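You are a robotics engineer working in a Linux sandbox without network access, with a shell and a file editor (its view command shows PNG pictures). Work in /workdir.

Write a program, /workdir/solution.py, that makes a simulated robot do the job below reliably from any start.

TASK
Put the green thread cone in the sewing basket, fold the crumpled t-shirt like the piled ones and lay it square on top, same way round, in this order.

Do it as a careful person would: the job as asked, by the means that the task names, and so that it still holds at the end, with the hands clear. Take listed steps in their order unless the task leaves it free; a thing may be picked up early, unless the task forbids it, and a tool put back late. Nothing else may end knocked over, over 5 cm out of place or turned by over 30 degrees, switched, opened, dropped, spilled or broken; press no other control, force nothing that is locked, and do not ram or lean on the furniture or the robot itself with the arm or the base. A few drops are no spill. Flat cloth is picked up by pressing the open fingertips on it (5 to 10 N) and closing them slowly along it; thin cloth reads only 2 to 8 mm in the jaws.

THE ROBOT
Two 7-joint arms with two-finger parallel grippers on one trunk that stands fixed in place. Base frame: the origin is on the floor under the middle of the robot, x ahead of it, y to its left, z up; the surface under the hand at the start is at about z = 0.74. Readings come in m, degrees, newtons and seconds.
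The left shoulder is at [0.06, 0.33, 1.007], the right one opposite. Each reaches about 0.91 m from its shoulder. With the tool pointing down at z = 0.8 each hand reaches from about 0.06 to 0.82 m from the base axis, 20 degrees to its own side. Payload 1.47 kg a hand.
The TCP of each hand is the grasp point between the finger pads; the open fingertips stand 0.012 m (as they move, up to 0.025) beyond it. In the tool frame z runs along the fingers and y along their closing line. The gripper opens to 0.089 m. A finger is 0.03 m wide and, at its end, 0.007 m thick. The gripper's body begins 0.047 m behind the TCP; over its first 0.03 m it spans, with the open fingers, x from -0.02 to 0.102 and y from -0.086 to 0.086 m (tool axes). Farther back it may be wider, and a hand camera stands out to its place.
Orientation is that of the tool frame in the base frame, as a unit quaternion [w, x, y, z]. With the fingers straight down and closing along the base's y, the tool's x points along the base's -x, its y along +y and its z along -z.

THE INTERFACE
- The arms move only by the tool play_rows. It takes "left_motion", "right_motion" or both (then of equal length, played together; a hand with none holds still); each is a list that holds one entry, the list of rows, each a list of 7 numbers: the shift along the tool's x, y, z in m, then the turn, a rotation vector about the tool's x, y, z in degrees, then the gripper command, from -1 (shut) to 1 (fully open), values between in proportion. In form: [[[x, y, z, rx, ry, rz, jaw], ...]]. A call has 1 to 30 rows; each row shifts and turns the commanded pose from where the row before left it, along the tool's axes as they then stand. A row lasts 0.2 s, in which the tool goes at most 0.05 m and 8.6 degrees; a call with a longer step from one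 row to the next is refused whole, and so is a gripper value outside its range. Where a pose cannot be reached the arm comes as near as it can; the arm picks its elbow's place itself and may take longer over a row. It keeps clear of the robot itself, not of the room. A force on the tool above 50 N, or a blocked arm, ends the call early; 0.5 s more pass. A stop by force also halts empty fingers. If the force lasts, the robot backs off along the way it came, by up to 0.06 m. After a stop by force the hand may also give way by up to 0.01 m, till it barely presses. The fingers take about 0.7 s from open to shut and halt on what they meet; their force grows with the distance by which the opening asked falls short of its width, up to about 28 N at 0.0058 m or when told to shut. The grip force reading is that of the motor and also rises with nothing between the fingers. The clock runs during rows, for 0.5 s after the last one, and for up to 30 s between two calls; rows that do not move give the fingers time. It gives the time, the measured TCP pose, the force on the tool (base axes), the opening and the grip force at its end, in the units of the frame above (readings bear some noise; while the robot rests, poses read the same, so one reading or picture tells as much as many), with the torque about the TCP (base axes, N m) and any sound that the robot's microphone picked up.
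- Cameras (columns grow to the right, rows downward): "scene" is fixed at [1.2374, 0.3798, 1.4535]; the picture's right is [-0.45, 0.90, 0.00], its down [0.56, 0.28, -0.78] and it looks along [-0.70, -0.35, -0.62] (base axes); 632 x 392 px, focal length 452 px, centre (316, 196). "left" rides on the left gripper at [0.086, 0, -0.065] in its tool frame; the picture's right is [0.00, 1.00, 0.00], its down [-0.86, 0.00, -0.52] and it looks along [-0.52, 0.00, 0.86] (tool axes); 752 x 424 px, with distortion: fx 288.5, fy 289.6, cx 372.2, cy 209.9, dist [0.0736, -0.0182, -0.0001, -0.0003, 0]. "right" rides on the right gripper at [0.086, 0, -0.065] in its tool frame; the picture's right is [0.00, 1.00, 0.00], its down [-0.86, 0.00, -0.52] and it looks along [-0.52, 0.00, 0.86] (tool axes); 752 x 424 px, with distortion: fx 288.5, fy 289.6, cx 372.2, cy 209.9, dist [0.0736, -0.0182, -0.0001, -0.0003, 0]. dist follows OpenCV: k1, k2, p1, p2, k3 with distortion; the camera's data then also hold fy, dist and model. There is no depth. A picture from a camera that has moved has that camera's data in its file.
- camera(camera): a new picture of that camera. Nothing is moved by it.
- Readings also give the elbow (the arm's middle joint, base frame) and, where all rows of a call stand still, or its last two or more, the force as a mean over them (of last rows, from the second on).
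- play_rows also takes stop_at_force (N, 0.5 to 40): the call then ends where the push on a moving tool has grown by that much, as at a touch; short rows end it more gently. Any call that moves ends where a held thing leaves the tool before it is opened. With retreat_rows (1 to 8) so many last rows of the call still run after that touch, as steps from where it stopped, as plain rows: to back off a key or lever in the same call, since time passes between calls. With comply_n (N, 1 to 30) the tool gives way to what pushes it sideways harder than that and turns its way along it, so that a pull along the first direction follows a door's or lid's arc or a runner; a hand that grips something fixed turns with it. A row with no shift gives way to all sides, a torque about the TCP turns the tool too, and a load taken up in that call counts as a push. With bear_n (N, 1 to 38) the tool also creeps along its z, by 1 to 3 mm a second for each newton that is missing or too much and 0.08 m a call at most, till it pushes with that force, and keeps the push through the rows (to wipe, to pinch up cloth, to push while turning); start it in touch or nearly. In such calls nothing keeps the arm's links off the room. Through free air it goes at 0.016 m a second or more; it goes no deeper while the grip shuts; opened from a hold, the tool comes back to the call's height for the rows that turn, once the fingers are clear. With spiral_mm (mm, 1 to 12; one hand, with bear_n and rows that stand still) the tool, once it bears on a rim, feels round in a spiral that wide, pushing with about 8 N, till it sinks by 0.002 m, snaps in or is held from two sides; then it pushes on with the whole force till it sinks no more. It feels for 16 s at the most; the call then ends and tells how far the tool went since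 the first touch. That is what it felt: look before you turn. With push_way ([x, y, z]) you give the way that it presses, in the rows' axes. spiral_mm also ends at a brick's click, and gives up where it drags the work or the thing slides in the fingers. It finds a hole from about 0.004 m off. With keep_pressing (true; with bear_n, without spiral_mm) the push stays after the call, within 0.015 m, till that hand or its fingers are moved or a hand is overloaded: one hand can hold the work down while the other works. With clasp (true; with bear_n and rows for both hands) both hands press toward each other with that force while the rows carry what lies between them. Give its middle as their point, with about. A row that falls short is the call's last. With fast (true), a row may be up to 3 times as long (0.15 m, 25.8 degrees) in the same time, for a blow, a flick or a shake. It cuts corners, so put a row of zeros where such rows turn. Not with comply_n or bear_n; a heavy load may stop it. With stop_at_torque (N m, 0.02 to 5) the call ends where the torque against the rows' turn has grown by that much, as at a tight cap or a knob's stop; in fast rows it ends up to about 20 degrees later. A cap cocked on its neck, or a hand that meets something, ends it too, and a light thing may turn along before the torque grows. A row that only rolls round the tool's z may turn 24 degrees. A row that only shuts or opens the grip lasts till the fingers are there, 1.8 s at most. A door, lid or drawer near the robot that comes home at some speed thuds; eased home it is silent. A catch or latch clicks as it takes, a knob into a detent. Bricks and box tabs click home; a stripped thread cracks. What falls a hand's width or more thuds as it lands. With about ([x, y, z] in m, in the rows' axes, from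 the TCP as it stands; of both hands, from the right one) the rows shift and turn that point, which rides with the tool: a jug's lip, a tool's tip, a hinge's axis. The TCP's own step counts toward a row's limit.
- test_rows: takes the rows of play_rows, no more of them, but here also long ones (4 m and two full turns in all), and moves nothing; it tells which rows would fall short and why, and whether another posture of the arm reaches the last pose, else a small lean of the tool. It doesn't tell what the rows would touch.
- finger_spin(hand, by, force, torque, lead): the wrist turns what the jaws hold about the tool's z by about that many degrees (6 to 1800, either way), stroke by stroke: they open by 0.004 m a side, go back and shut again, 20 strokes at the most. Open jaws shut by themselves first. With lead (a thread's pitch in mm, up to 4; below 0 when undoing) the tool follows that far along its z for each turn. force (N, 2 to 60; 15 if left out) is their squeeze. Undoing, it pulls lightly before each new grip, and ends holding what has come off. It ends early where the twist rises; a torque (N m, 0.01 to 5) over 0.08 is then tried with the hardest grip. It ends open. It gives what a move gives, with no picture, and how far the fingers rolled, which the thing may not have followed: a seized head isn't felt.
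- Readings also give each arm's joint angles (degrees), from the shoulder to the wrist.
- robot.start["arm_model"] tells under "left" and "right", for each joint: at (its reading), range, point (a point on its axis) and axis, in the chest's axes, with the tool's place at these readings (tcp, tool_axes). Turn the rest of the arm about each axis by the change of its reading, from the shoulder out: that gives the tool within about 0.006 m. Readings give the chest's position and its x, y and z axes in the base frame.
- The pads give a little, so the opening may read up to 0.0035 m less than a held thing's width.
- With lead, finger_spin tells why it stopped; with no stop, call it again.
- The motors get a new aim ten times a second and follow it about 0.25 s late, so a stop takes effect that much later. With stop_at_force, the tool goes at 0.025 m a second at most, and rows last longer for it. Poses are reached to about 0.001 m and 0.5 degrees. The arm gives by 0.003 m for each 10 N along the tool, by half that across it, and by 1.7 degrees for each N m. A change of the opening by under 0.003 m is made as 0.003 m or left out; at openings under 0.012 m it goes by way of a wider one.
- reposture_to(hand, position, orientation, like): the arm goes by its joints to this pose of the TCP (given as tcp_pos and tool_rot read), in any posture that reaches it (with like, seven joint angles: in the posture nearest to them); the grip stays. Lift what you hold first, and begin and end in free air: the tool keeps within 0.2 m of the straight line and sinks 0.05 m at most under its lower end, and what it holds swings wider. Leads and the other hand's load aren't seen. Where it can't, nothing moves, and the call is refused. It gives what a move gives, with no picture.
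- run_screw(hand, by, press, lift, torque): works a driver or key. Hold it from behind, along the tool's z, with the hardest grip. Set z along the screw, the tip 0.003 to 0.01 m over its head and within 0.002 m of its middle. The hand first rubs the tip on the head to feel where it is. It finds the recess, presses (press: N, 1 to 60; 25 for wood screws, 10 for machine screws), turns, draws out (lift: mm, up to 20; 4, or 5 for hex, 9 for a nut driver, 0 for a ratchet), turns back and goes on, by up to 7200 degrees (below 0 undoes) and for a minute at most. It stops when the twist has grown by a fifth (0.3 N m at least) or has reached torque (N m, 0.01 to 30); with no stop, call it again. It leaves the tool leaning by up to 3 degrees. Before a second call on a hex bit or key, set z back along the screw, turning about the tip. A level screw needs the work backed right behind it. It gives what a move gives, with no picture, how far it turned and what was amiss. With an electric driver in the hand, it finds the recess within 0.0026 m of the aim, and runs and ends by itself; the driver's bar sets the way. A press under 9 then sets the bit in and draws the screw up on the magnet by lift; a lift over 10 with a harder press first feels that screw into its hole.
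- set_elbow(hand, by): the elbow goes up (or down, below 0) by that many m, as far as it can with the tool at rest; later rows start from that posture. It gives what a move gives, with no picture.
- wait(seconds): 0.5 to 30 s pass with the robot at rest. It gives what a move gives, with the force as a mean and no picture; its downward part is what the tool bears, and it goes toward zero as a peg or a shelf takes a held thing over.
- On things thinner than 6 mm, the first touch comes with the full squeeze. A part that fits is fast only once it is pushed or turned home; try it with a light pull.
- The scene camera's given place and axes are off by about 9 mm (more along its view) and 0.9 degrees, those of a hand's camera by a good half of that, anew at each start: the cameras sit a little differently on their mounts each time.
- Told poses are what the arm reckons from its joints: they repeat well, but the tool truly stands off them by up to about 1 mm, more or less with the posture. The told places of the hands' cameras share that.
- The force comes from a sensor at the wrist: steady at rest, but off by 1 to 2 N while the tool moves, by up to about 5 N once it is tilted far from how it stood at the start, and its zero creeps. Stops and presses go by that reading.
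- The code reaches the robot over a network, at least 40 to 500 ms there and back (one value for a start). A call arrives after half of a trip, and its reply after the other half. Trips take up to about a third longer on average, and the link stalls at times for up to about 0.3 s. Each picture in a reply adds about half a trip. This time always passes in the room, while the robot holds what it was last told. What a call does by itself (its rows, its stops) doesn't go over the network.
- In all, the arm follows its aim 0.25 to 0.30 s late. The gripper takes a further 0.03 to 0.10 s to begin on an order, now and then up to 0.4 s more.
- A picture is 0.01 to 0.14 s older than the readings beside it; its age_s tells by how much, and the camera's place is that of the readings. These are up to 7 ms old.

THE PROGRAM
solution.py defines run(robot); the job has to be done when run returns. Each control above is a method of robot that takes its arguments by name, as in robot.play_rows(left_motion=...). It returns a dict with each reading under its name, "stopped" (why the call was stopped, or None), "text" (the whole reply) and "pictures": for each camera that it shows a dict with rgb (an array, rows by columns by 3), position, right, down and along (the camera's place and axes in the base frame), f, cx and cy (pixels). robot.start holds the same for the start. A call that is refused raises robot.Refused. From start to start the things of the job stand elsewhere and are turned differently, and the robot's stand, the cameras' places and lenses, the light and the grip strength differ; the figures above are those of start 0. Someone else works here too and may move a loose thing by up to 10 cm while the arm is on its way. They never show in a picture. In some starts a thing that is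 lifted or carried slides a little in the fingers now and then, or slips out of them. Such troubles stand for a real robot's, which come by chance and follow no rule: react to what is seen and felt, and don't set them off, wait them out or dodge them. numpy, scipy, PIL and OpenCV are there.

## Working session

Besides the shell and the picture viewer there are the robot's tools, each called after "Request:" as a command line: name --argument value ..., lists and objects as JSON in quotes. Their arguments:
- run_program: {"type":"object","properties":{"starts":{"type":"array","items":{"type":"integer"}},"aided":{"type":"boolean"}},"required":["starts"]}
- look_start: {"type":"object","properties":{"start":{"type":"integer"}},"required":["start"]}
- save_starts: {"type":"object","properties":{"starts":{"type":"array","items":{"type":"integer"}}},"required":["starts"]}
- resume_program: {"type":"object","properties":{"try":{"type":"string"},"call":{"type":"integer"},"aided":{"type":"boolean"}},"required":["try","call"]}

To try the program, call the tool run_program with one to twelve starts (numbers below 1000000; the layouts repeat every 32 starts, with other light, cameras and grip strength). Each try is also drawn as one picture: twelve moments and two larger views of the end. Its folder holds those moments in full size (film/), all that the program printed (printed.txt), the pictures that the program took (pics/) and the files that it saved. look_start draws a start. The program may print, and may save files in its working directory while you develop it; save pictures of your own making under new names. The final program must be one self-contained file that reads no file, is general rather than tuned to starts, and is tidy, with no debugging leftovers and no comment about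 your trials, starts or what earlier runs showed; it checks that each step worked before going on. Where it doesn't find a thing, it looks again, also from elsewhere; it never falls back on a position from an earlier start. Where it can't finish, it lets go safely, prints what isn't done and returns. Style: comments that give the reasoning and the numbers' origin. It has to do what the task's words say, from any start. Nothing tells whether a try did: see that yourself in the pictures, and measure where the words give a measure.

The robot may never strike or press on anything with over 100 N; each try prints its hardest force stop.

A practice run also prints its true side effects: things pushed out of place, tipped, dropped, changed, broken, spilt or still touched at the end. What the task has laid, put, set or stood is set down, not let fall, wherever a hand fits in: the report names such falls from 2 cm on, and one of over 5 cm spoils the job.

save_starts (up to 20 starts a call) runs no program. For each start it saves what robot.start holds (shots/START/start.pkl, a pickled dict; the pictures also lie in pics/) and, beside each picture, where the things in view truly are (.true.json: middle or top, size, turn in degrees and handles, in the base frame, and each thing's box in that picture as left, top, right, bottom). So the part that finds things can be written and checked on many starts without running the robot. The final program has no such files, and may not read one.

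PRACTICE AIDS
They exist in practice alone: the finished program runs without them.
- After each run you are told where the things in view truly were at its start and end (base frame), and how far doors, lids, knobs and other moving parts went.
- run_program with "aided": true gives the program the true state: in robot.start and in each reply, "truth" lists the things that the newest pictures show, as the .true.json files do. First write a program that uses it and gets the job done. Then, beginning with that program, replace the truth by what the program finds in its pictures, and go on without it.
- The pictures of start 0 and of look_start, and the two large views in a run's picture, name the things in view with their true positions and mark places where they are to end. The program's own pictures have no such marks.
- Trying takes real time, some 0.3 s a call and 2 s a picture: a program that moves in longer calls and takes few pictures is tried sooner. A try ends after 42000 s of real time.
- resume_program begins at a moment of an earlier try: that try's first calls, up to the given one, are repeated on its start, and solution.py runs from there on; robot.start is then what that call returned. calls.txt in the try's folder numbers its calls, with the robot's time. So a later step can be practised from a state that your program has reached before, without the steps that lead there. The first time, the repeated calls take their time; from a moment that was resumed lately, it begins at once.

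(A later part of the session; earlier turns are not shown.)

```bash
cd /workdir; cat src/g_*.py src/h_*.py
```

```text
# ------------------------------------------------------------------- folding

ROLL, STROKE, SHORT = 0.003, 0.02, 0.064
BITES = (0.022, 0.028, 0.034)


class Folder:
    """Folds the flat shirt, face down: both sides in, then the hem up toward the shoulders."""

    def __init__(self, bench, fit):
        self.bench, self.arms, self.fit = bench, bench.arms, fit
        self.half = bench.pile.width / 2 + 0.003

    def arcs(self, hand, start, goal, crease, inward, height, pull=0.0):
        """Paths, with their costs, that pinch an edge at start and carry it over a crease to the goal."""
        bench, options = self.bench, []
        before, after = (crease - start) @ inward, (goal - crease) @ inward
        aside = (goal - start) - ((goal - start) @ inward) * inward
        for cost, (opened, shut) in bench.edge_grips(hand, start, inward, 0.04, 30):
            drawn = changed(shut, xy=shut[XY] - pull * inward, z=shut[Z] + 0.004)
            for lean in (25, 0):
                # On the way up the flap is at its full length, which draws out any pleat. The arc is a little
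                # flat, so that the shirt is not dragged; leaning over with it, the fingers lay the edge flatter.
                path = [drawn] + [changed(shut, xy=drawn[XY] + min(1.0, 3 * k) * aside
                                          + inward * (before - after * np.cos(np.pi * k)),
                                          z=shut[Z] + 0.85 * after * np.sin(np.pi * k) + height * k,
                                          lean=shut[LEAN] - lean * k * inward) for k in np.linspace(0, 1, 7)[1:]]
                # Let go, the pinched edge stands up; the finger behind it strokes it down.
                path += [changed(path[-1], gap=0.02), changed(path[-1], xy=path[-1][XY] + STROKE * inward, gap=0.02)]
                path = [within_reach(hand, s) for s in path]
                if all(reachable(hand, s) and yaw_strain(hand, s) < 135 and bench.clear(s) for s in path):
                    options.append((cost + 25 - lean, [opened, shut] + path))
        return sorted(options, key=lambda option: option[0])

    def fold(self, plans):
        """Make a fold with both hands, by the cheapest of the plans. Returns False if they didn't get hold."""
        bench, arms = self.bench, self.arms
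        plans = [plan for plan in map(bench.best_pair, plans) if plan]
        if not plans:
            raise Trouble("an edge of the shirt is out of reach")
        paths = min(plans, key=lambda plan: plan[0])[1]
        if not bench.pinch_edge(paths):
            return False
        arms.move(step=0.022, **{h: path[2:-2] for h, path in paths.items()})
        if not all(arms.holds(hand) for hand in HANDS):
            raise Trouble("the shirt slipped out of a hand")
        arms.move(step=0.01, **{h: [path[-2], path[-2], path[-1]] for h, path in paths.items()})
        bench.release(*HANDS)
        return True

    def look(self):
        return self.bench.look_at_cloth(self.fit.frame.place((LENGTH / 2, 0)), 0.6)

    def fold_side(self, side, half, bite):
        """Fold one side in, by its hem corner and its sleeve, at a crease so far from the middle."""
        frame, hem, tip = self.fit.frame, self.fit.hem_corner(side), self.fit.outermost(side)
        if hem is None:
            raise Trouble("a side of the shirt is in disorder")
        inward, crease = -side * frame.left, frame.place((0, side * half))

        def over(hand, start, height, gathered=0.0):
            goal = start + (2 * (crease - start) @ inward + gathered - ROLL) * inward
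            return self.arcs(hand, start, goal, crease, inward, height)

        def sleeve(hand):
            # Close beside pile or basket there is no room for a finger outside the tip; it is then taken farther in.
            return sorted(((cost + 1500 * more, path) for more in (0.0, 0.015, 0.03)
                           for cost, path in over(hand, tip.xy + (bite + more) * tip.inward, 0.024)),
                          key=lambda option: option[0])

        # The last pinch has left the hem's corner gathered; in the fold it comes out to its full width again.
        up, across = frame.local(hem.xy) * (1, side)
        corner = (frame.place((up + 0.018, side * (across - bite))), 0.011, HEM[1] - across - 0.011)
        return self.fold([{hand: sleeve(hand), OTHER[hand]: over(OTHER[hand], *corner)} for hand in HANDS])

    def fold_across(self, strip, bite):
        """Fold the hem up. Returns the frame of what is left, from the crease on; None if the hands got no hold."""
        frame, crease = strip.frame, (strip.length - SHORT) / 2
        # Far out the hands would lie too flat, so the shirt is first drawn nearer, its hem over the table's edge if need be.
        farthest = max(dist(frame.place((2 * crease, SIDE[h] * 0.06)), SHOULDER[h][:2]) for h in HANDS)
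        pull = np.clip(farthest - 0.7, 0.0, min(0.13, frame.origin[0] - 0.27))
        across = strip.width / 2 - 0.026
        if self.fold([{h: self.arcs(h, frame.place((bite, SIDE[h] * across)), frame.place((2 * crease - bite, SIDE[h] * across)),
                                    frame.place((crease, 0)), frame.up, 0.024, pull) for h in HANDS}]):
            return Frame(frame.place((crease - pull, 0)), frame.angle)
        return None

    def fold_sides(self):
        half = self.half
        for side in (1, -1):
            for bite in BITES:
                if self.fold_side(side, half, bite):
                    break
                self.fit = Fit(self.look(), self.fit.frame)
            else:
                raise Trouble("the hands got no hold of a side of the shirt")
            if side == 1:
                self.fit = Fit(self.look(), self.fit.frame)
                edge = self.fit.side_edge(side, 0.02, 0.36)
                if len(edge) < 40 or np.percentile(abs(edge - half), 90) > 0.022:
                    raise Trouble("a side fold did not come out straight")
                # What the first crease is off is partly made up for by the second.
                half -= np.clip(np.median(edge) - half, -0.006, 0.006)

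    def run(self):
        """Returns the folded shirt as a band."""
        bench = self.bench
        self.fold_sides()
        for bite in BITES:
            strip = Band(self.look(), self.fit.frame)
            if abs(strip.width - bench.pile.width) > 0.02 or strip.bulge > 0.015:
                raise Trouble("the side folds are not square")
            frame = self.fold_across(strip, bite)
            if frame:
                return bench.look_at_packet(frame)
        raise Trouble("the hands got no hold of the hem")


# -------------------------------------------------------------------- piling

BITE, LAYERS, THICK, FINAL, LOW, PUSH, SHRINK = 0.098, 0.0095, 0.004, 0.016, 0.008, 0.0015, 0.027


def swung(frame, shift, turn, share=1.0):
    """A frame part of the way along the circular arc that shifts and turns it by so much."""
    half = np.radians(turn) / 2
    length = np.sin(share * half) / np.sin(half) if abs(turn) > 0.1 else share
    return Frame(frame.origin + length * Frame((0, 0), turn * (share - 1) / 2).turned(shift), frame.angle + share * turn)


class Stacker:
    """Lays the folded shirt on the pile, face up.

    That takes both hands, for in one it hangs in pleats. Where the left arm does not reach the pile, the pile
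    is slid nearer first and back to its place afterwards."""

    def __init__(self, bench):
        self.bench, self.arms = bench, bench.arms
        self.home = None                  # the pile's own place, while it is away from it
        self.loaded = False               # whether the shirt has been put on it

    def see_pile(self):
        bench = self.bench
        if not any(bench.see_pile(bench.look("right", bench.pile.centre, distance)) for distance in (0.45, 0.6, 0.7)):
            raise Trouble("the pile is not to be seen")

    # ---- sliding the pile

    def push_path(self, goal):
        """Hand poses that push the pile toward a frame, and the frame that they take it to.

        Two fingertips side by side steer it like a barrow, as long as the line of the push runs between them."""
        bench, pile = self.bench, self.bench.pile
        start, shift = pile.frame, goal.origin - pile.centre
        length = np.linalg.norm(shift)
        turn = np.clip(wrap(goal.angle - start.angle), -180 * length, 180 * length)
        way = heading(shift) - turn / 2 - start.angle
        for face in sorted((0, 90, 180, 270), key=lambda face: abs(wrap(way - face)))[:2]:
            slant = np.clip(wrap(way - face), -25, 25)       # within the fingers' friction
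            push = direction(start.angle + face + slant + turn / 2)
            push *= push @ shift
            depth = (pile.width if face % 180 else pile.length) / 2
            # To turn it, the push has to pass its middle by its radius of gyration (0.08 m) squared over the arc's radius.
            aside = -depth * np.tan(np.radians(slant)) - 0.08 ** 2 * np.radians(turn) / max(length, 0.01)

            def at(share, off, height):
                frame = swung(start, push, turn, share)
                frame = Frame(frame.origin, frame.angle + face)
                xy = frame.place((-depth - 0.016 - off, np.clip(aside, -0.04, 0.04)))
                plain = 180.0 + heading(pile.centre - SHOULDER["right"][:2])
                yaw = plain + wrap(start.angle + face - plain) + share * turn
                s = within_reach("right", pose(xy, bench.table + height, yaw, 15 * frame.up, 0.075))
                return changed(s, z=s[Z] + finger_drop(s) - 0.002)

            path = [at(0, 0.025, 0.1), at(0, 0.025, 0.0), *(at(k, 0, 0.0) for k in np.linspace(0, 1, 7)),
                    at(1, 0.02, 0.003), at(1, 0.03, 0.12)]
            if (np.linalg.norm(push) > 0.01 and all(0.19 < span("right", s) < 0.635 and yaw_strain("right", s) < 155 for s in path)
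                    and max(finger_drop(s) for s in path[1:-1]) < 0.022
                    and min(s[LEAN] @ direction(s[YAW]) for s in path[1:-1]) > 0):
                return path, swung(start, push, turn)
        return None, start

    def slide(self, goal):
        bench, arms = self.bench, self.arms
        path, end = self.push_path(goal)
        if path is None:
            raise Trouble("the pile can't be pushed that way")
        bench.go_alone("right", path[0])
        arms.move(step=0.02, right=[changed(path[1], z=path[1][Z] + 0.06)])
        if arms.move(touch=6.0, right=[path[1]]) and arms.at["right"][Z] > path[1][Z] + 0.012:
            raise Trouble("the fingers met something beside the pile")
        arms.move(step=0.012, turn=3.0, right=path[2:-2])
        bench.pile = bench.pile.moved(end)
        arms.move(step=0.025, right=path[-2:])

    def awkwardness(self, frame):
        """How ill the hands would get at a pile: stretched to its far corners, or crowded over its near ones."""
        far = np.array([dist(frame.place((0.07, SIDE[h] * 0.07)), SHOULDER[h][:2]) for h in HANDS])
        near = [self.held(frame, -0.13, self.bench.pile_top + height, 0.07) for height in (0.1, 0.2)]
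        room = min(gap_between(*(arm_balls(h, poses[h]) for h in HANDS)) for poses in near)
        # 0.8 m from its shoulder a hand leans by 35 degrees. Nearer than x = 0.28 m the left arm crosses the trunk.
        return (3.0 * np.maximum(far - 0.8, 0.0).sum() + 10.0 * max(0.0, 0.01 - room)
                + 1.5 * max(0.0, 0.28 - near[0]["left"][0]))

    def places(self):
        """Where the pile and, beside it, the folded shirt had best lie."""
        bench, pile, options = self.bench, self.bench.pile, []
        x = max(bench.edge + 0.18, 0.57)

        def beside(outline):
            """The y of an outline's points abreast of the shirt."""
            points = sampled(outline, 0.02)[0]
            return points[abs(points[:, 0] - x) < 0.16, 1]

        basket = beside(bench.basket).min(initial=0.4)
        for length, slant, bend in itertools.product(np.arange(0.0, 0.35, 0.02), range(-20, 21, 10), range(-150, 151, 50)):
            turn = bend * length
            frame = swung(pile.frame, length * direction(pile.frame.angle + 90 + slant + turn / 2), turn)
            outline = pile.moved(frame).outline
            # Turning, the shirt sweeps a circle of 0.15 m.
            low, high = beside(outline).max(initial=-0.4) + 0.155, basket - 0.155
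            y = np.clip(0.0, low, high) if low < high else (low + high) / 2
            cost = (self.awkwardness(frame) + 0.06 * (length > 0) + 0.5 * length + 0.0007 * (abs(slant) + abs(turn))
                    + 0.0007 * abs(frame.angle) + 4 * max(0.0, low - high) + 0.5 * abs(y))
            if length == 0 or outline[:, 0].min() > bench.edge + 0.01:
                options.append((cost, length, frame, np.array([x, y])))
        return next((frame, spot) for _, length, frame, spot in sorted(options, key=lambda option: option[0])
                    if length == 0 or self.push_path(frame)[0])

    def see_stack(self):
        """The picture of the pile with the shirt on it as a map, and their outline in that."""
        bench = self.bench
        rgb = bench.look("right", bench.pile.centre, 0.45).map(bench.pile_top + 0.012)
        found = patches(rgb, YELLOW, 0.02)
        if not found:
            raise Trouble("the pile is not to be seen")
        return rgb, min(found, key=lambda outline: dist(middle(outline), bench.pile.centre))

    def put_back(self):
        """Slide the pile back to where it was found."""
        bench = self.bench
        for _ in range(4):
            if self.home is None or (dist(bench.pile.centre, self.home.origin) < 0.022
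                                     and abs(wrap(bench.pile.frame.angle - self.home.angle)) < 15):
                self.home = None
                return
            # How the shirt lies on the pile is measured first; from it the pile's place is known afterwards.
            before = self.stack_frame()
            on_pile = bench.pile.frame.local(before.origin), before.angle - bench.pile.frame.angle
            self.slide(self.home)
            after = self.stack_frame()
            angle = after.angle - on_pile[1]
            bench.pile = bench.pile.moved(Frame(after.origin - Frame((0, 0), angle).turned(on_pile[0]), angle))
        raise Trouble("the pile is not back in its place")

    def stack_frame(self):
        centre, way, _, _ = box_around(self.see_stack()[1])
        angle = self.bench.pile.frame.angle
        return Frame(centre, angle + wrap(4 * (heading(way) - angle)) / 4)

    # ---- the shirt

    def spin(self, packet, spot):
        """Turn the folded shirt about on the table, under two fingertips, so that its crease faces away."""
        bench, arms = self.bench, self.arms
        # Facing a little to the left of straight out, it leaves the right wrist some turn to spare.
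        goal = Frame(spot, heading(spot - (0.1, -0.06)))
        turn = wrap(goal.angle - packet.frame.angle) + 180.0
        centre = packet.frame.place((packet.length / 2 - 0.01, 0))
        s = within_reach("right", pose(centre, bench.table + 0.07, 180.0, gap=OPEN))
        s[YAW] += azimuth("right", s) - turn / 2
        bench.go_alone("right", s)
        arms.move(right=[changed(s, z=bench.table + 0.025)])
        if not arms.move(touch=4.0, right=[changed(s, z=bench.table - 0.02)]):
            raise Trouble("the fingers did not meet the folded shirt")
        s = arms.at["right"]
        arms.move(turn=6.0, step=0.02, right=[changed(s, yaw=s[YAW] + turn, xy=goal.place((0.01, 0)), lean=(0, 0))])
        arms.move(right=[changed(arms.at["right"], z=bench.table + 0.1)])
        return Frame(goal.place((packet.length / 2, 0)), goal.angle + 180.0)

    def held(self, frame, along, height, half, lean=0.0, gap=0.0):
        """Poses for both hands either side of a frame, closing along it, their lowest corners at a height.

        Both cameras point to the right, and the hands lean apart a little to make room for the left one."""
        found = {}
        for hand in HANDS:
            s = within_reach(hand, pose(frame.place((along, SIDE[hand] * half)), height, frame.angle + 90.0,
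                                        lean * frame.up - 6 * SIDE[hand] * frame.left, gap))
            found[hand] = changed(s, z=height + finger_drop(s) - tip_retreat(gap))
        return found

    def take(self, packet):
        """Pinch both corners of the open end through both leaves, and lift them. Returns whether that worked.

        The far finger pins them. The hand tips so that the near one stays on the table as it sweeps in: if that
        is as little as 0.003 m up, it passes over the thin shoulder seam."""
        bench, arms = self.bench, self.arms
        end = Frame(packet.frame.place((packet.length, 0)), packet.frame.angle + 180.0)
        half = max(packet.width / 2 - 0.019, 0.07)
        sweep = [self.held(end, BITE - gap / 2, bench.table - PUSH, half,
                           min(np.degrees(np.arcsin(LAYERS / (gap + 0.007))), 14.0), gap)
                 for gap in np.linspace(OPEN - 0.001, 0.012, 10)]
        bench.go(**{h: changed(s, z=s[Z] + 0.04) for h, s in sweep[0].items()})
        bench.press(**sweep[0])
        shut = {h: changed(s, z=s[Z] + 0.002, gap=0.0) for h, s in sweep[-1].items()}
        bench.through(*sweep[1:], shut, step=0.007)
        bench.through(self.held(end, BITE + 0.015, bench.table + 0.07, half, 12.0), step=0.02)
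        if min(arms.width(hand) for hand in HANDS) > THICK:
            return True
        bench.through({h: changed(s, z=s[Z] + 0.008) for h, s in shut.items()}, step=0.02)
        bench.release(*HANDS)
        return False

    def lay(self, packet):
        """Lift the shirt till it hangs, crease down, and turn it over on to the pile, from the near end to the far one."""
        bench, arms, pile = self.bench, self.arms, self.bench.pile
        left, right = (arms.at[hand][XY] for hand in HANDS)
        here, half = Frame((left + right) / 2, heading(left - right) - 90.0), dist(left, right) / 2
        drop, top = packet.length - BITE, bench.pile_top
        last = (packet.length - SHRINK) / 2 - BITE + 0.007
        crease, high = last - drop, top + drop + 0.025
        bench.through(self.held(here, 0.05, bench.table + 0.15, half, 5.0), self.held(here, 0.1, high, half),
                      self.held(pile.frame, crease - 0.025, high, half), step=0.03)
        if min(arms.width(hand) for hand in HANDS) < THICK:
            raise Trouble("the shirt slipped out of a hand")
        # The crease is drawn over the pile's near edge, which keeps the shirt taut.
        self.loaded = True
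        bench.through(*(self.held(pile.frame, crease + drop * np.sin(np.radians(swing)),
                                  top + FINAL + 0.84 * drop * np.cos(np.radians(swing)), half, -swing / 6)
                        for swing in (0, 25, 50, 70, 90)), step=0.02)
        # Let go, the pinched end stands up; the fingers behind it stroke it down.
        bench.through(*(self.held(pile.frame, last + on, top + height, half, lean, 0.035) for on, height, lean in
                        ((0.011, FINAL, -10), (0.011, FINAL, -10), (0.055, LOW, 8), (BITE + 0.012, LOW, 8))), step=0.01)
        bench.release(*HANDS)

    def lies_well(self):
        """The print is where the pile's was and the same way round, and no cloth is over 0.025 m beyond its edges."""
        pile = self.bench.pile
        rgb, outline = self.see_stack()
        dot = mark_on(rgb, outline, RED, 15)
        beyond = (abs(pile.frame.local(outline)) - (pile.length / 2, pile.width / 2)).max()
        return (dot is not None and dist(dot, pile.dot) < 0.03 and beyond < 0.025
                and unit(dot - words_on(rgb, outline)) @ pile.frame.up > 0.9)

    def run(self, packet):
        bench = self.bench
        # Where the shirt lies against the pile, the two are not told apart; the pile is seen again once it has room.
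        bench.see_pile(bench.look("right", bench.pile.centre, 0.45))
        place, spot = self.places()
        frame = self.spin(packet, spot)
        if dist(place.origin, bench.pile.centre) > 0.01:
            self.home = self.home or bench.pile.frame
            self.slide(place)
        self.see_pile()
        for _ in range(3):
            packet = bench.look_at_packet(frame)
            if self.take(packet):
                self.lay(packet)
                if not self.lies_well():
                    raise Trouble("the shirt does not lie square on the pile")
                return
        raise Trouble("the hands got no hold of the folded shirt")

    def take_off(self):
        """Lift a badly laid shirt off the pile, and let it down in a heap on the free side of the table."""
        bench, arms = self.bench, self.arms
        # Its collar is where it is loosest, so that is where a pinch holds best.
        for along in (0.06, 0.0, -0.06):
            grips = bench.grips("right", bench.pile.frame.place((along, 0)), bench.pile.frame.up, 0.05, bench.pile_top, 90)
            if not grips:
                continue
            bench.go_alone("right", bench.raised("right", grips[0][1]))
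            if bench.pinch({"right": grips[0][1]}):
                x, y = bench.hem_line() + 0.17, (bench.pile.outline[:, 1].max() + bench.basket[:, 1].min()) / 2
                path = [changed(arms.at["right"], z=bench.table + 0.3), pose((x, y), bench.table + 0.5, 180.0, (20, 0)),
                        pose((x, y), bench.table + 0.06, 180.0)]
                arms.move(right=[within_reach("right", s) for s in path])
            bench.release("right")
            if bench.cloth_in(bench.look("right", bench.centre, 0.64)):
                self.loaded = False
                return
        raise Trouble("the shirt could not be taken off the pile again")


# ------------------------------------------------------------------- the job

def pile_shirt(bench, stacker):
    """Spread, fold and pile the shirt; when a step goes wrong, begin again."""
    for rounds_left in reversed(range(4)):
        try:
            if stacker.loaded:
                stacker.take_off()
            stacker.put_back()
            return stacker.run(Folder(bench, Spreader(bench).run()).run())
        except Trouble:
            if not rounds_left:
                raise
            bench.let_go()


def run(robot):
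    bench = Bench(robot)
    stacker = Stacker(bench)
    try:
        bench.survey()
        for step in (ConeJob(bench).run, lambda: pile_shirt(bench, stacker), stacker.put_back):
            try:
                step()
            except Trouble as trouble:
                print("Not done:", trouble)
                bench.let_go()
    except Trouble as trouble:
        print("Nothing is done:", trouble)
    bench.let_go()
```

```bash
cd /workdir; cat dev/build.sh; cat dev/aid.py; cat dev/variants.py; ls dev; ls runs | tail -30
```

```text
cd /workdir && cat src/[a-h]_*.py dev/aid.py dev/variants.py $1 > solution.py


# ---- development only
import pickle, time, sys
STARTS = {0: [0.4229, 0.1881, 1.0064], 1: [0.4008, 0.2316, 1.0875], 2: [0.4634, 0.3403, 1.0649], 3: [0.429, 0.1727, 1.0275], 4: [0.4471, 0.1191, 1.02], 5: [0.4415, 0.1383, 1.0484], 6: [0.3639, 0.1447, 1.1001], 7: [0.4097, 0.2157, 1.0776], 8: [0.3759, 0.2706, 1.0668], 9: [0.4031, 0.2278, 1.0805], 10: [0.4786, 0.3463, 1.0396], 11: [0.4926, 0.4005, 1.0634], 12: [0.4458, 0.1242, 1.0285], 13: [0.395, 0.2418, 1.1045], 14: [0.4441, 0.1297, 0.9952], 15: [0.4159, 0.2031, 1.0649], 16: [0.4027, 0.2282, 1.038], 17: [0.4164, 0.2017, 1.0438], 18: [0.446, 0.1243, 0.9993], 19: [0.5328, 0.0913, 1.0197], 20: [0.4339, 0.1612, 1.0258], 21: [0.4484, 0.1149, 1.0575], 22: [0.4597, 0.053, 1.0097], 23: [0.4797, 0.3523, 1.0806], 24: [0.3678, 0.1334, 1.0809], 25: [0.4547, 0.0861, 1.0265], 26: [0.5057, 0.4333, 1.0519], 27: [0.4327, 0.3914, 1.0019], 28: [0.4342, 0.1582, 1.0634], 29: [0.3712, 0.2766, 1.0846], 30: [0.3953, 0.3588, 1.061], 31: [0.458, 0.4666, 1.1038]}
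def which(robot):
    return min(STARTS, key=lambda s: np.linalg.norm(np.array(STARTS[s]) - robot.start['left_tcp_pos']))
_log = open('log.txt', 'a')
def log(*a):
    print(*a, file=_log, flush=True)
LIMIT = [900]
class Enough(BaseException): pass
class Spy:
    def __init__(self, robot):
        self.r = robot; self.start = robot.start; self.Refused = robot.Refused; self.truth = robot.start.get('truth'); self.n = 0; self.k = 0
    def __getattr__(self, name):
        f = getattr(self.r, name)
        def call(**k):
            t0 = time.time(); self.n += 1
            try:
                r = f(**k)
            except self.r.Refused as e:
                log(self.n, name, 'REFUSED', e); raise
            if r.get('truth'): self.truth = r['truth']
            if r.get('time', 0) > LIMIT[0]: log('TIME LIMIT'); raise Enough()
            fr = sys._getframe(1)
            while fr.f_code.co_name in ('move', 'order', 'picture', 'feasible', 'reset', 'view', 'go', 'look', 'through', 'look_at_cloth', 'see_stack', '<dictcomp>', '<listcomp>', '<genexpr>'): fr = fr.f_back
            tag = '%d %s %s:%d' % (self.n, name[:4], fr.f_code.co_name, fr.f_lineno)
            if name == 'test_rows':
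                'short' in r['text'] and log(tag, r['text'][:300].replace('\n', ' | '))
            elif name == 'camera':
                self.k += 1
                fn = '%03d_%s' % (self.n, fr.f_code.co_name)
                pickle.dump((r['pictures'][k['camera']], self.truth, {a: b for a, b in r.items() if a != 'pictures'}, state()), open(fn + '.pkl', 'wb'))
                log(tag, k['camera'], [(t['own_corners'], t['neck'], t['lies_open'], t['top_z']) for t in self.truth or [] if t['name'] == 'yellow t-shirt'])
            else:
                hs = [h for h in HANDS if h + '_motion' in k or k.get('hand') == h]
                log(tag, 't=%.1f r=%.0f' % (r['time'], time.time() - t0), *['%s%s F%s w%.4f j%s' % (h[0], np.round(r[h + '_tcp_pos'], 3), np.round(r[h + '_force'], 1), r[h + '_gripper_width'], np.round(r[h + '_joint angles']).astype(int)) for h in hs],
                    *['\n   !! ' + l[:200] for l in r['text'].splitlines() if 'out of reach' in l or 'stopped' in l or 'sound' in l or 'heard' in l])
            return r
        return call
    def thing(self, name):
        return [t for t in self.truth if t['name'] == name]
    def corners(self):
        return np.array(self.thing('yellow t-shirt')[0]['own_corners'])

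BENCH = []
def state():
    if not BENCH: return None
    d = {k: v for k, v in BENCH[0].__dict__.items() if k != 'arms'}
    if d['pile']: p = d['pile']; d['pile'] = dict(centre=p.centre, up=p.frame.up, length=p.length, width=p.width, dot=p.dot, outline=p.outline)
    d['at'] = dict(BENCH[0].arms.at)
    return d
def _trouble(self, *a):
    Exception.__init__(self, *a); f = sys._getframe(1)
    f.f_back.f_code.co_name in ('arcs', '<listcomp>') and 'arcs' in (f.f_back.f_code.co_name, f.f_back.f_back.f_code.co_name) or log('   TROUBLE', *a, f.f_code.co_name, f.f_back.f_code.co_name, f.f_back.f_back.f_code.co_name)
Trouble.__init__ = _trouble
def _wrap(cls, name, after):
    f = getattr(cls, name)
    def g(self, *a, **k):
        r = f(self, *a, **k); after(self, r, *a, **k); return r
    setattr(cls, name, g)
_wrap(Bench, '__init__', lambda s, r, *a: BENCH.append(s))
_wrap(Bench, 'survey', lambda s, r: log('   SURVEY', {k: (np.round(v, 4).tolist() if not isinstance(v, dict) else {a: np.round(b, 4).tolist() for a, b in v.items()}) for k, v in state().items() if k != 'at'}))
_wrap(Fit, '__init__', lambda s, r, c, *a: log('   FIT score %.2f hem %d sleeves %d area %.3f angle %.0f face_up %s' % (s.score(s.frame), s.shows_hem(), s.shows_sleeves(), area(c.outline), wrap(s.frame.angle), s.face_up()), s.frame.origin.round(3)))
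_wrap(Band, '__init__', lambda s, r, *a: log('   BAND', s.frame.origin.round(3), '%.1f length %.3f width %.3f bulge %.3f' % (s.frame.angle, s.length, s.width, s.bulge)))
_wrap(Fit, 'side_edge', lambda s, r, *a: log('   EDGE', a[0], len(r), len(r) and np.percentile(r, [0, 10, 50, 90, 100]).round(3)))
_wrap(Stacker, 'places', lambda s, r: log('   PLACES', s.bench.pile.centre.round(3), round(s.bench.pile.frame.angle), '->', r[0].origin.round(3), round(r[0].angle), r[1].round(3), 'awk %.2f' % s.awkwardness(r[0])))
_wrap(Stacker, 'slide', lambda s, r, g: log('   SLID', s.bench.pile.centre.round(3), round(s.bench.pile.frame.angle), 'goal', g.origin.round(3), round(g.angle)))
_wrap(Stacker, 'stack_frame', lambda s, r: log('   STACK', r.origin.round(3), round(r.angle)))
_wrap(Stacker, 'lies_well', lambda s, r: log('   WELL', r))
_wrap(Bench, 'see_pile', lambda s, r, v: r and log('   PILE', s.pile.centre.round(3), '%.1f %.3f %.3f' % (s.pile.frame.angle, s.pile.length, s.pile.width)))
_wrap(Bench, 'best_pair', lambda s, r, o: log('   PAIR', [len(v) for v in o.values()], r and (round(r[0]), [(p[0][3:6].round().tolist(), p[-1][3:6].round().tolist()) for p in r[1].values()])))
_wrap(Spreader, 'take', lambda s, r, h: log('   TAKE', h.kind, r, [c.xy.round(3) for c in h.corners]))
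_run = run
def run(robot):
    n = which(robot); globals().update(VARIANTS.get(n, {})); log('start', n, VARIANTS.get(n))
    try: _run(Spy(robot))
    except Enough: print('time limit')
VARIANTS = {}
for n in (0, 3, 16, 26): VARIANTS[n] = dict(SHORT=0.064, BITE=0.098, LOW=0.005)
for n in (1, 13, 22, 31): VARIANTS[n] = dict(SHORT=0.064, BITE=0.098, LOW=0.013)
for n in (9, 14, 24, 28): VARIANTS[n] = dict(SHORT=0.052, BITE=0.086, LOW=0.008)
LIMIT[0] = 760
def _after_take(s, r, p):
    log('   HELD', r, [s.arms.width(h) for h in HANDS])
    if r:
        for h in HANDS: s.arms.picture(h)
_wrap(Stacker, 'take', _after_take)
def side_look(s, r):
    bench, pile = s.bench, s.bench.pile
    try:
        bench.go_alone("right", within_reach("right", pose(pile.centre + 0.11 * pile.frame.left, bench.pile_top + 0.06, 270 + pile.frame.angle, 20 * pile.frame.left * -1, OPEN))); bench.view("right")
    except Trouble: pass
_wrap(Stacker, 'lies_well', side_look)
aid.py
all.sh
build.sh
c1.py
crop.py
dbg.py
ds.pkl
ds.py
e1.py
e2.py
e3.py
e4.py
e5.py
e6.py
e7.py
e8.py
f1.py
f2.py
f3.py
h1.py
ik.py
k1.py
k2.py
lay.py
layouts.pkl
lib.py
list.txt
m0.png
m1.png
m1.py
m2.png
m2.py
m3.png
mock.py
mont.py
mp.py
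o1.py
seq.py
show.py
src_011
src_012
src_021
src_024
src_025
stack.py
t1.py
t2.py
t3.py
t4.py
t5.py
t6.py
truth.pkl
truth.py
v.png
v1.png
v2.png
v3.png
variants.py
x
xb.py
xmock.py
012_start26
012_start27
012_start3
012_start4
012_start7
013_start3
014_start3
015_start3
016_start3
017_start3
018_start3
019_start3
020_start3
021_start3
022_start3
023_start3
024_start3
025_start3
026_start0
026_start1
026_start13
026_start14
026_start16
026_start22
026_start24
026_start26
026_start28
026_start3
026_start31
026_start9
```

```bash
cd /workdir; ls runs/026_start13 | head -80; cat dev/crop.py; cat dev/mp.py; cat dev/seq.py
```

```text
005_survey.pkl
008_survey.pkl
011_calibrate.pkl
014_calibrate.pkl
017_calibrate.pkl
020_calibrate.pkl
023_calibrate.pkl
026_calibrate.pkl
029_calibrate.pkl
032_calibrate.pkl
036_survey.pkl
039_run.pkl
042_find.pkl
046_find.pkl
050_find.pkl
054_carry.pkl
059_follow_basket.pkl
066_find.pkl
070_find.pkl
073_run.pkl
077_run.pkl
090_run.pkl
102_run.pkl
115_run.pkl
128_run.pkl
142_run.pkl
154_run.pkl
165_run.pkl
177_run.pkl
189_run.pkl
201_run.pkl
213_run.pkl
225_run.pkl
237_run.pkl
249_fold_sides.pkl
261_run.pkl
272_look_at_packet.pkl
276_run.pkl
294_see_pile.pkl
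298_look_at_packet.pkl
304__after_take.pkl
305__after_take.pkl
312_lies_well.pkl
315_side_look.pkl
318_stack_frame.pkl
327_stack_frame.pkl
calls.txt
film
film.png
log.txt
pics
printed.txt
solution.py
# usage: crop.py cols scale x0 y0 x1 y1 files
import sys,pickle,cv2,numpy as np
cols=int(sys.argv[1]); sc=float(sys.argv[2]); x0,y0,x1,y1=map(int,sys.argv[3:7]); ims=[]
for f in sys.argv[7:]:
    m=cv2.resize(np.ascontiguousarray(pickle.load(open(f,'rb'))[0]['rgb'][y0:y1,x0:x1,::-1]),None,fx=sc,fy=sc,interpolation=cv2.INTER_CUBIC)
    cv2.putText(m,f.replace('runs/','')[:-4],(2,12),0,0.42,(0,0,0),1,cv2.LINE_AA); ims.append(m)
while len(ims)%cols: ims.append(ims[0]*0)
cv2.imwrite('dev/v.png',np.vstack([np.hstack(ims[i:i+cols]) for i in range(0,len(ims),cols)]))
# usage: mp.py cols scale pkls... : maps (x up, y left) around the work centre, with true corners
import sys,pickle,glob,re,os
exec(''.join(open(f).read() for f in sorted(glob.glob('src/[a-d]_*.py'))))
cols=int(sys.argv[1]); sc=float(sys.argv[2]); ims=[]
z=float(os.environ.get('Z',0.746)); H=int(os.environ.get('H',130)); W=int(os.environ.get('W',140))
for f in sys.argv[3:]:
    p=pickle.load(open(f,'rb')); st=p[3]
    hand='right' if dist(p[0]['position'],st['at']['right'][:3])<dist(p[0]['position'],st['at']['left'][:3]) else 'left'
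    v=View(p[0],st['fix'][hand]); t=[t for t in p[1] or [] if t['name']=='yellow t-shirt']
    cen=np.array(st['centre'])
    if os.environ.get('C')=='shirt' and t: cen=np.array(t[0]['centre'][:2])
    if os.environ.get('C')=='pile': cen=st['pile']['centre']
    cell=CELL/sc
    r,c=np.mgrid[:int(2*H*sc),:int(2*W*sc)]
    pts=np.stack([cen[0]+H*CELL-r*cell,cen[1]+W*CELL-c*cell,np.full(r.shape,z)],-1)
    m=cv2.remap(np.ascontiguousarray(p[0]['rgb']),v.pixels(pts).astype(np.float32),None,cv2.INTER_CUBIC)[:,:,::-1].copy()
    px=lambda q:(int((cen[1]+W*CELL-q[1])/cell),int((cen[0]+H*CELL-q[0])/cell))
    if t:
        for j,q in enumerate(t[0]['own_corners']): cv2.circle(m,px(q),3,(0,0,255) if j<2 else (255,0,0),-1)
    if os.environ.get('C')=='pile': cv2.polylines(m,[np.array([px(q) for q in st['pile']['outline']])],True,(255,0,255),1); cv2.circle(m,px(st['pile']['dot']),4,(255,0,255),1)
    for k in range(-8,9):
        x=round(cen[0]*20+k)/20; y=round(cen[1]*20+k)/20
        cv2.putText(m,'-%.2f'%x,(0,px((x,0))[1]+3),0,0.3,(0,0,0),1); k%2 or cv2.putText(m,'|%.2f'%y,(px((0,y))[0]-1,m.shape[0]-3),0,0.3,(0,0,0),1)
    cv2.putText(m,f.replace('runs/','')[:-4],(40,12),0,0.42,(0,0,0),1,cv2.LINE_AA); ims.append(m)
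while len(ims)%cols: ims.append(ims[0]*0)
cv2.imwrite('dev/v.png',np.vstack([np.hstack(ims[i:i+cols]) for i in range(0,len(ims),cols)]))
# usage: seq.py run starts... [-s scale] [-f first_call] [-m maxcols]: one row per start of the cloth pictures as maps, with the grips that followed
import sys,pickle,glob,re,os
exec(''.join(open(f).read() for f in sorted(glob.glob('src/[a-d]_*.py'))))
a=sys.argv[1:]; opt=dict(s=0.62,f=0,m=9,n='run|shake|change|fold|pile|sprea|tidy|neat|check',w=0)
for k in list(opt):
    if '-'+k in a: i=a.index('-'+k); opt[k]=type(opt[k])(a[i+1]); del a[i:i+2]
rows=[]
for n in a[1:]:
    d=f'runs/{a[0]}_start{n}'; L=open(d+'/log.txt').read().splitlines(); ims=[]
    first=next((i for i,l in enumerate(L) if re.match(r'\s+FIT',l)),0)
    cams=[(i,l) for i,l in enumerate(L) if ' came ' in l and i>=first-1 and 'scene' not in l]
    for k,(i,l) in enumerate(cams):
        c=int(l.split()[0]); f=glob.glob(d+'/%03d_*.pkl'%c)[0]
        if c<opt['f'] or not re.search(opt['n'],f.split('/')[-1]): continue
        nxt=L[i+1:cams[k+1][0]] if k+1<len(cams) else L[i+1:]
        if len(nxt)==1 and k+1<len(cams) and nxt[0].split()[2].split(':')[0]==l.split()[2].split(':')[0] and 'run' in f: continue
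        p=pickle.load(open(f,'rb')); st=p[3]; hand=l.split()[3]; m=View(p[0],st['fix'][hand]).map(0.746).copy()
        t=[t for t in p[1] or [] if t['name']=='yellow t-shirt']
        if t:
            for j,q in enumerate(t[0]['own_corners']): cv2.circle(m,tuple(to_cell(q[:2]).astype(int)),4,(255,0,0) if j<2 else (0,0,255),-1)
        for x in nxt:
            if re.match(r'\d+ play pinch',x):
                for h,v in re.findall(r' ([lr])\[([^\]]*)\]',x): cv2.circle(m,tuple(to_cell(np.array(v.split(),float)[:2]).astype(int)),8,(0,0,0),2)
        cen=st['centre'] if 'pile' not in f else (st['centre']+st['pile']['centre'])/2
        cc=to_cell(cen).astype(int); m=np.pad(m,((200,200),(200,200),(0,0)))[cc[1]+65:cc[1]+325,cc[0]+50:cc[0]+350][::-1,::-1,::-1].copy()
        m=cv2.resize(m,None,fx=opt['s'],fy=opt['s'],interpolation=cv2.INTER_AREA)
        txt=['%s:%d '%(n,c)+' '.join(x.split()[2] for x in nxt if 'FIT' in x)+' '+' '.join(x.split()[1][:4]+x.split()[2][0] for x in nxt if 'TAKE' in x and 'None' not in x)]+[x.strip()[8:36] for x in nxt if 'TROUBLE' in x][:2]
        for j,x in enumerate(txt): cv2.putText(m,x,(2,11+12*j),0,0.38,(0,0,0) if j==0 else (0,0,200),1,cv2.LINE_AA)
        ims.append(m)
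    ims=ims if opt['w'] else ims[:opt['m']]
    for i in range(0,len(ims),opt['m']): rows.append(np.hstack((ims[i:i+opt['m']]+[ims[0]*0]*opt['m'])[:opt['m']]))
cv2.imwrite('dev/v.png',np.vstack(rows))
```

```bash
cd /workdir; cat dev/mock.py; for s in 13 31 28 16 1 9; do echo == $s; grep -E "WELL|HELD|BAND|PLACES|lies_well|side_look" runs/026_start$s/log.txt | cut -c1-220; done
```

```text
# crude stand-in for the robot: flat painted world, scripted shirt states
import sys,pickle,os,numpy as np,cv2
os.makedirs('/tmp/mock',exist_ok=True)
src=open('/workdir/solution.py').read(); os.chdir('/tmp/mock'); open('log.txt','w')
G={'__name__':'s'}; exec(compile(src,'solution.py','exec'),G); globals().update({k:v for k,v in G.items() if k[0]!='_'})
n=int(sys.argv[1]); st=pickle.load(open(f'/workdir/shots/{n}/start.pkl','rb')); Lay=pickle.load(open('/workdir/dev/layouts.pkl','rb'))[n]
script=sys.argv[2].split(',') if len(sys.argv)>2 else ['line','diag','sleeves','flatup','inline','sleeves','flat','half','strip','packet','none']
class Mock:
    class Refused(Exception): pass
    def __init__(s):
        s.start=st; s.p={h:np.array(st[h+'_tcp_pos'],float) for h in HANDS}; s.R={h:Rotation.from_quat(np.roll(st[h+'_tool_rot'],-1)).as_matrix() for h in HANDS}
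        s.w={h:0.089 for h in HANDS}; s.t=0; s.cone=Lay['cone'].copy(); s.has=None; s.shape='heap'; s.k=0; s.shut={h:False for h in HANDS}; s.maxspan=0; s.mingap=1
    def reply(s,**k):
        d=dict(time=s.t,stopped=None,text='',pictures={})
        for h in HANDS:
            d.update({h+'_tcp_pos':s.p[h].tolist(),h+'_tool_rot':np.roll(Rotation.from_matrix(s.R[h]).as_quat(),1).tolist(),h+'_force':[0,0,0],h+'_gripper_width':max(s.w[h],0.04 if s.has==h else 0.006),h+'_joint angles':[0]*7})
        d.update(k); return d
    def test_rows(s,**k): return dict(text='every row is in reach')
    def reposture_to(s,hand,position,orientation,like):
        s.p[hand]=np.array(position); s.R[hand]=Rotation.from_quat(np.roll(orientation,-1)).as_matrix(); s.t+=3; return s.reply()
    def play_rows(s,stop_at_force=None,**k):
        if stop_at_force==4.0: return s.reply(stopped='as much as was asked') if not s.play_rows(1e-9,**{a:[[[x*0.5 for x in r[:6]]+r[6:] for r in v[0]]] for a,v in k.items()}) is None else 0
        both=any(s.shut[h] and s.has!=h for h in HANDS)
        for key,rows in k.items():
            h=key[:-7]; assert 1<=len(rows[0])<=30
            for r in rows[0]:
                assert np.linalg.norm(r[:3])<=0.05 and np.linalg.norm(r[3:6])<=8.6,r
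                s.p[h]=s.p[h]+s.R[h]@r[:3]; s.R[h]=s.R[h]@Rotation.from_rotvec(np.radians(r[3:6])).as_matrix(); s.w[h]=(r[6]+1)/2*0.089
                q=Arms.measured(type('A',(),dict(reading=s.reply()))(),h,s.w[h]); sp=span(h,q)
                if sp>0.645 or sp<0.17: print('span',h,round(sp,3),q.round(2),sys._getframe(3).f_code.co_name)
                if hand_points(q)[:,2].min()<0.737 and not stop_at_force: print('table',h,q.round(3),sys._getframe(3).f_code.co_name)
                if s.w[h]<1e-6 and not s.shut[h]:
                    s.shut[h]=True
                    if dist(s.p[h][:2],s.cone)<0.03: s.has=h
                if s.w[h]>0.01 and s.shut[h]:
                    s.shut[h]=False
                    if s.has==h: s.has=None; s.cone=s.p[h][:2].copy()
        s.t+=0.2*len(rows[0])+0.6
        q=[arm_balls(h,Arms.measured(type('A',(),dict(reading=s.reply()))(),h,s.w[h])) for h in HANDS]
        if gap_between(*q)<0.008: print('arms',round(gap_between(*q),3),sys._getframe(3).f_code.co_name,sys._getframe(4).f_code.co_name)
        if both and not any(s.shut.values()) and s.k<len(script): s.shape=script[s.k]; s.k+=1; s.put={h:s.p[h][:2].copy() for h in HANDS}
        return s.reply()
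    def camera(s,camera):
        if camera=='scene': return s.reply(pictures={'scene':st['pictures']['scene']})
        b=G['BENCH'][0]; Y=(205,150,35); pic=dict(st['pictures'][camera]); R=s.R[camera]
        pic.update(position=s.p[camera]+R@CAMERA,right=R@[0,1,0],down=R@unit([-.86,0,-.52]),along=R@unit([-.52,0,.86]))
        v=View(pic); im=np.full((424,752,3),90,np.uint8)
        def poly(P,z,c):
            P=sampled(np.array(P),0.01)[0]; px=v.pixels(np.c_[P,np.full(len(P),z)]); px=px[px[:,0]>-999]
            if len(px)>2: cv2.fillPoly(im,[np.round(px*8).astype(np.int32)],c,shift=3)
        def disc(c,r): return [c+r*direction(a) for a in range(0,360,20)]
        e=Lay['edge']; im[:]=(210,200,180); poly([(e-0.4,-1),(e,-1),(e,1),(e-0.4,1)],0.74,(90,90,90))
        poly(rectangle(Lay['basket'],direction(Lay['byaw']),.14,.18),0.79,(30,110,190)); u=direction(np.clip(Lay['pyaw'],-35,35))
        pc=Lay['pile']
        if s.shape in('packet','none'): pc,u=b.pile.centre,b.pile.frame.up
        poly(rectangle(pc,u,.225,.185),0.782,Y); poly(disc(pc-0.015*u,0.012),0.782,(220,60,40)); poly(rectangle(pc-0.075*u,u,0.01,0.08),0.782,(150,140,50))
        f=Frame((b.hem_line(),b.centre[1]),0)
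        if s.shape in('flat','flatup','half','strip','packet'):
            if not hasattr(s,'spot'): s.spot=b.folding_place()
            f=s.spot
        hold=[h for h in HANDS if s.shut[h] and s.has!=h]
        if hold and s.shape=='heap':
            p=s.p[hold[0]][:2]; poly(rectangle(p-(0,0.17*SIDE[hold[0]]),direction(90),0.34,0.06),0.745,Y)
        elif s.shape=='heap': poly(rectangle(Lay['heap'],direction(20),0.19,0.17),0.745,Y)
        elif s.shape=='line': poly(rectangle(np.array([b.hem_line()+0.12,b.centre[1]]),direction(90),0.4,0.08),0.745,Y)
        elif s.shape=='none': pass
        elif s.shape=='packet': poly(rectangle(PK[0].place((0.12,0)),PK[0].up,0.24,0.178),0.752,Y)
        elif s.shape in('half','strip'):
            poly(f.place([(max(u,0.205) if s.shape=='packet' else u,np.clip(v,-1 if s.shape=='half' else -0.088,0.088)) for u,v in sampled(PATTERN,0.005)[0]]),0.745,Y)
        elif s.shape=='diag':
            g=Frame(f.origin+(0.08,-0.15),55); poly(g.place([p for p in PATTERN if not (p[0]==0 and p[1]>0)]),0.745,Y); poly(disc(g.place(FLOWER),0.012),0.745,(220,60,40))
        elif s.shape=='sleeves': poly(Frame(f.origin+(0.02,0),0).place([p for p in PATTERN if p[0]<0.39]),0.745,Y)
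        elif s.shape=='inline':
            a,c=s.put['left'],s.put['right']; d=np.array([0,np.sign(b.centre[1]-a[1])*0.2]); poly([a,c,(a+c)/2+d],0.745,Y)
        else:
            poly(f.place(PATTERN),0.745,Y)
            if s.shape=='flatup': poly(disc(f.place(FLOWER),0.012),0.745,(220,60,40))
        if not s.has: poly(disc(s.cone,0.022),0.775,(20,90,40))
        pic['rgb']=im; return dict(pictures={camera:pic})
PK=[None]; _l=Bench.look_at_packet
def lp(b,f): PK[0]=f; return _l(b,f)
Bench.look_at_packet=lp
m=Mock(); G['run'](m); print(n,'edge %.2f y0 %.2f'%(G['BENCH'][0].edge,G['BENCH'][0].centre[1]),hasattr(m,'spot') and (m.spot.origin.round(2).tolist(),m.spot.angle),m.shape,'time %.0f'%m.t,'calls',len(open('log.txt').readlines()),[l.strip()[:90] for l in open('log.txt') if 'TROUBLE' in l or 'TAKE' in l or 'PAIR' in l][:32] if len(sys.argv)>3 else [l.strip()[8:90] for l in open('log.txt') if 'TROUBLE' in l][:4])
== 13
   BAND [ 0.344 -0.014] 0.7 length 0.427 width 0.186 bulge 0.008
   BAND [ 0.528 -0.007] -0.7 length 0.242 width 0.185 bulge 0.006
   PLACES [ 0.549 -0.403] -23 -> [ 0.558 -0.283] -5 [0.57 0.  ] awk 0.04
   BAND [0.691 0.013] -175.9 length 0.240 width 0.188 bulge 0.005
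   HELD True [0.0099, 0.0081]
312 came lies_well:1765 right [([[0.635, -0.246, 0.789], [0.619, -0.338, 0.791], [0.554, -0.327, 0.79], [0.575, -0.258, 0.799]], [0.656, -0.293, 0.798], 0.27, 0.817)]
   WELL True
315 came side_look:1933 right [([[0.635, -0.246, 0.789], [0.619, -0.338, 0.791], [0.554, -0.327, 0.79], [0.575, -0.258, 0.799]], [0.656, -0.293, 0.798], 0.27, 0.817)]
== 31
   BAND [0.351 0.024] 16.7 length 0.436 width 0.181 bulge 0.005
   BAND [0.461 0.054] 15.4 length 0.248 width 0.183 bulge 0.006
   PLACES [ 0.636 -0.269] 3 -> [ 0.636 -0.269] 3 [0.57 0.  ] awk 0.13
   BAND [0.689 0.007] -176.9 length 0.246 width 0.185 bulge 0.005
   HELD True [0.0084, 0.01]
305 came lies_well:1765 right [([[0.717, -0.236, 0.802], [0.706, -0.306, 0.788], [0.689, -0.338, 0.796], [0.635, -0.257, 0.794]], [0.733, -0.261, 0.787], 0.25, 0.818)]
   WELL True
308 came side_look:1933 right [([[0.717, -0.236, 0.802], [0.706, -0.306, 0.788], [0.689, -0.338, 0.796], [0.635, -0.257, 0.794]], [0.733, -0.261, 0.787], 0.25, 0.818)]
== 28
   BAND [ 0.336 -0.006] 1.2 length 0.438 width 0.192 bulge 0.005
   BAND [ 0.518 -0.007] 2.0 length 0.241 width 0.192 bulge 0.004
   PLACES [ 0.523 -0.468] 29 -> [ 0.494 -0.415] 29 [0.57 0.  ] awk 0.00
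   BAND [0.686 0.011] -175.8 length 0.239 width 0.193 bulge 0.003
   HELD True [0.0086, 0.0094]
296 came lies_well:1765 right [([[0.536, -0.338, 0.801], [0.581, -0.416, 0.787], [0.513, -0.449, 0.797], [0.459, -0.385, 0.804]], [0.568, -0.372, 0.783], 0.27, 0.818)]
   WELL True
299 came side_look:1933 right [([[0.536, -0.338, 0.801], [0.581, -0.416, 0.787], [0.513, -0.449, 0.797], [0.459, -0.385, 0.804]], [0.568, -0.372, 0.783], 0.27, 0.818)]
== 16
   BAND [ 0.338 -0.006] 3.2 length 0.438 width 0.185 bulge 0.007
   BAND [ 0.515 -0.004] 4.2 length 0.250 width 0.185 bulge 0.007
   PLACES [ 0.332 -0.405] 0 -> [ 0.332 -0.405] 0 [0.57 0.  ] awk 0.16
   BAND [0.689 0.006] -179.4 length 0.250 width 0.186 bulge 0.004
   HELD True [0.0076, 0.0067]
235 came lies_well:1765 right [([[0.408, -0.359, 0.786], [0.391, -0.448, 0.786], [0.373, -0.475, 0.796], [0.329, -0.39, 0.787]], [0.405, -0.412, 0.82], 0.26, 0.829)]
   WELL True
238 came side_look:1933 right [([[0.408, -0.359, 0.786], [0.391, -0.448, 0.786], [0.373, -0.475, 0.796], [0.329, -0.39, 0.787]], [0.405, -0.412, 0.82], 0.26, 0.829)]
== 1
   BAND [0.342 0.007] 1.8 length 0.431 width 0.182 bulge 0.004
   BAND [0.522 0.007] 3.0 length 0.246 width 0.179 bulge 0.004
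   PLACES [ 0.464 -0.427] 21 -> [ 0.464 -0.427] 21 [0.57 0.  ] awk 0.01
   BAND [0.693 0.006] -178.3 length 0.244 width 0.182 bulge 0.003
   HELD True [0.0103, 0.0099]
240 came lies_well:1765 right [([[0.528, -0.364, 0.797], [0.543, -0.44, 0.791], [0.499, -0.457, 0.799], [0.464, -0.405, 0.804]], [0.567, -0.394, 0.803], 0.26, 0.827)]
   WELL False
243 came side_look:1933 right [([[0.528, -0.364, 0.797], [0.543, -0.44, 0.791], [0.499, -0.457, 0.799], [0.464, -0.405, 0.804]], [0.567, -0.394, 0.803], 0.26, 0.827)]
== 9
   BAND [ 0.346 -0.007] 2.2 length 0.430 width 0.188 bulge 0.003
   BAND [ 0.519 -0.003] 2.9 length 0.238 width 0.188 bulge 0.004
   PLACES [ 0.372 -0.432] 34 -> [ 0.362 -0.312] 16 [0.57 0.  ] awk 0.13
   BAND [0.69  0.002] -179.8 length 0.237 width 0.190 bulge 0.001
   HELD True [0.008, 0.0088]
330 came lies_well:1765 right [([[0.454, -0.225, 0.794], [0.496, -0.316, 0.794], [0.394, -0.273, 0.801], [0.389, -0.247, 0.793]], [0.45, -0.281, 0.808], 0.27, 0.833)]
   WELL False
333 came side_look:1933 right [([[0.454, -0.225, 0.794], [0.496, -0.316, 0.794], [0.394, -0.273, 0.801], [0.389, -0.247, 0.793]], [0.45, -0.281, 0.808], 0.27, 0.833)]
```

```bash
cd /workdir; C=pile Z=0.797 H=80 W=75 python3 dev/mp.py 3 3 runs/026_start13/312_*.pkl runs/026_start31/305_*.pkl runs/026_start28/296_*.pkl runs/026_start16/235_*.pkl runs/026_start1/240_*.pkl runs/026_start9/330_*.pkl
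```

```text
(no output)
```

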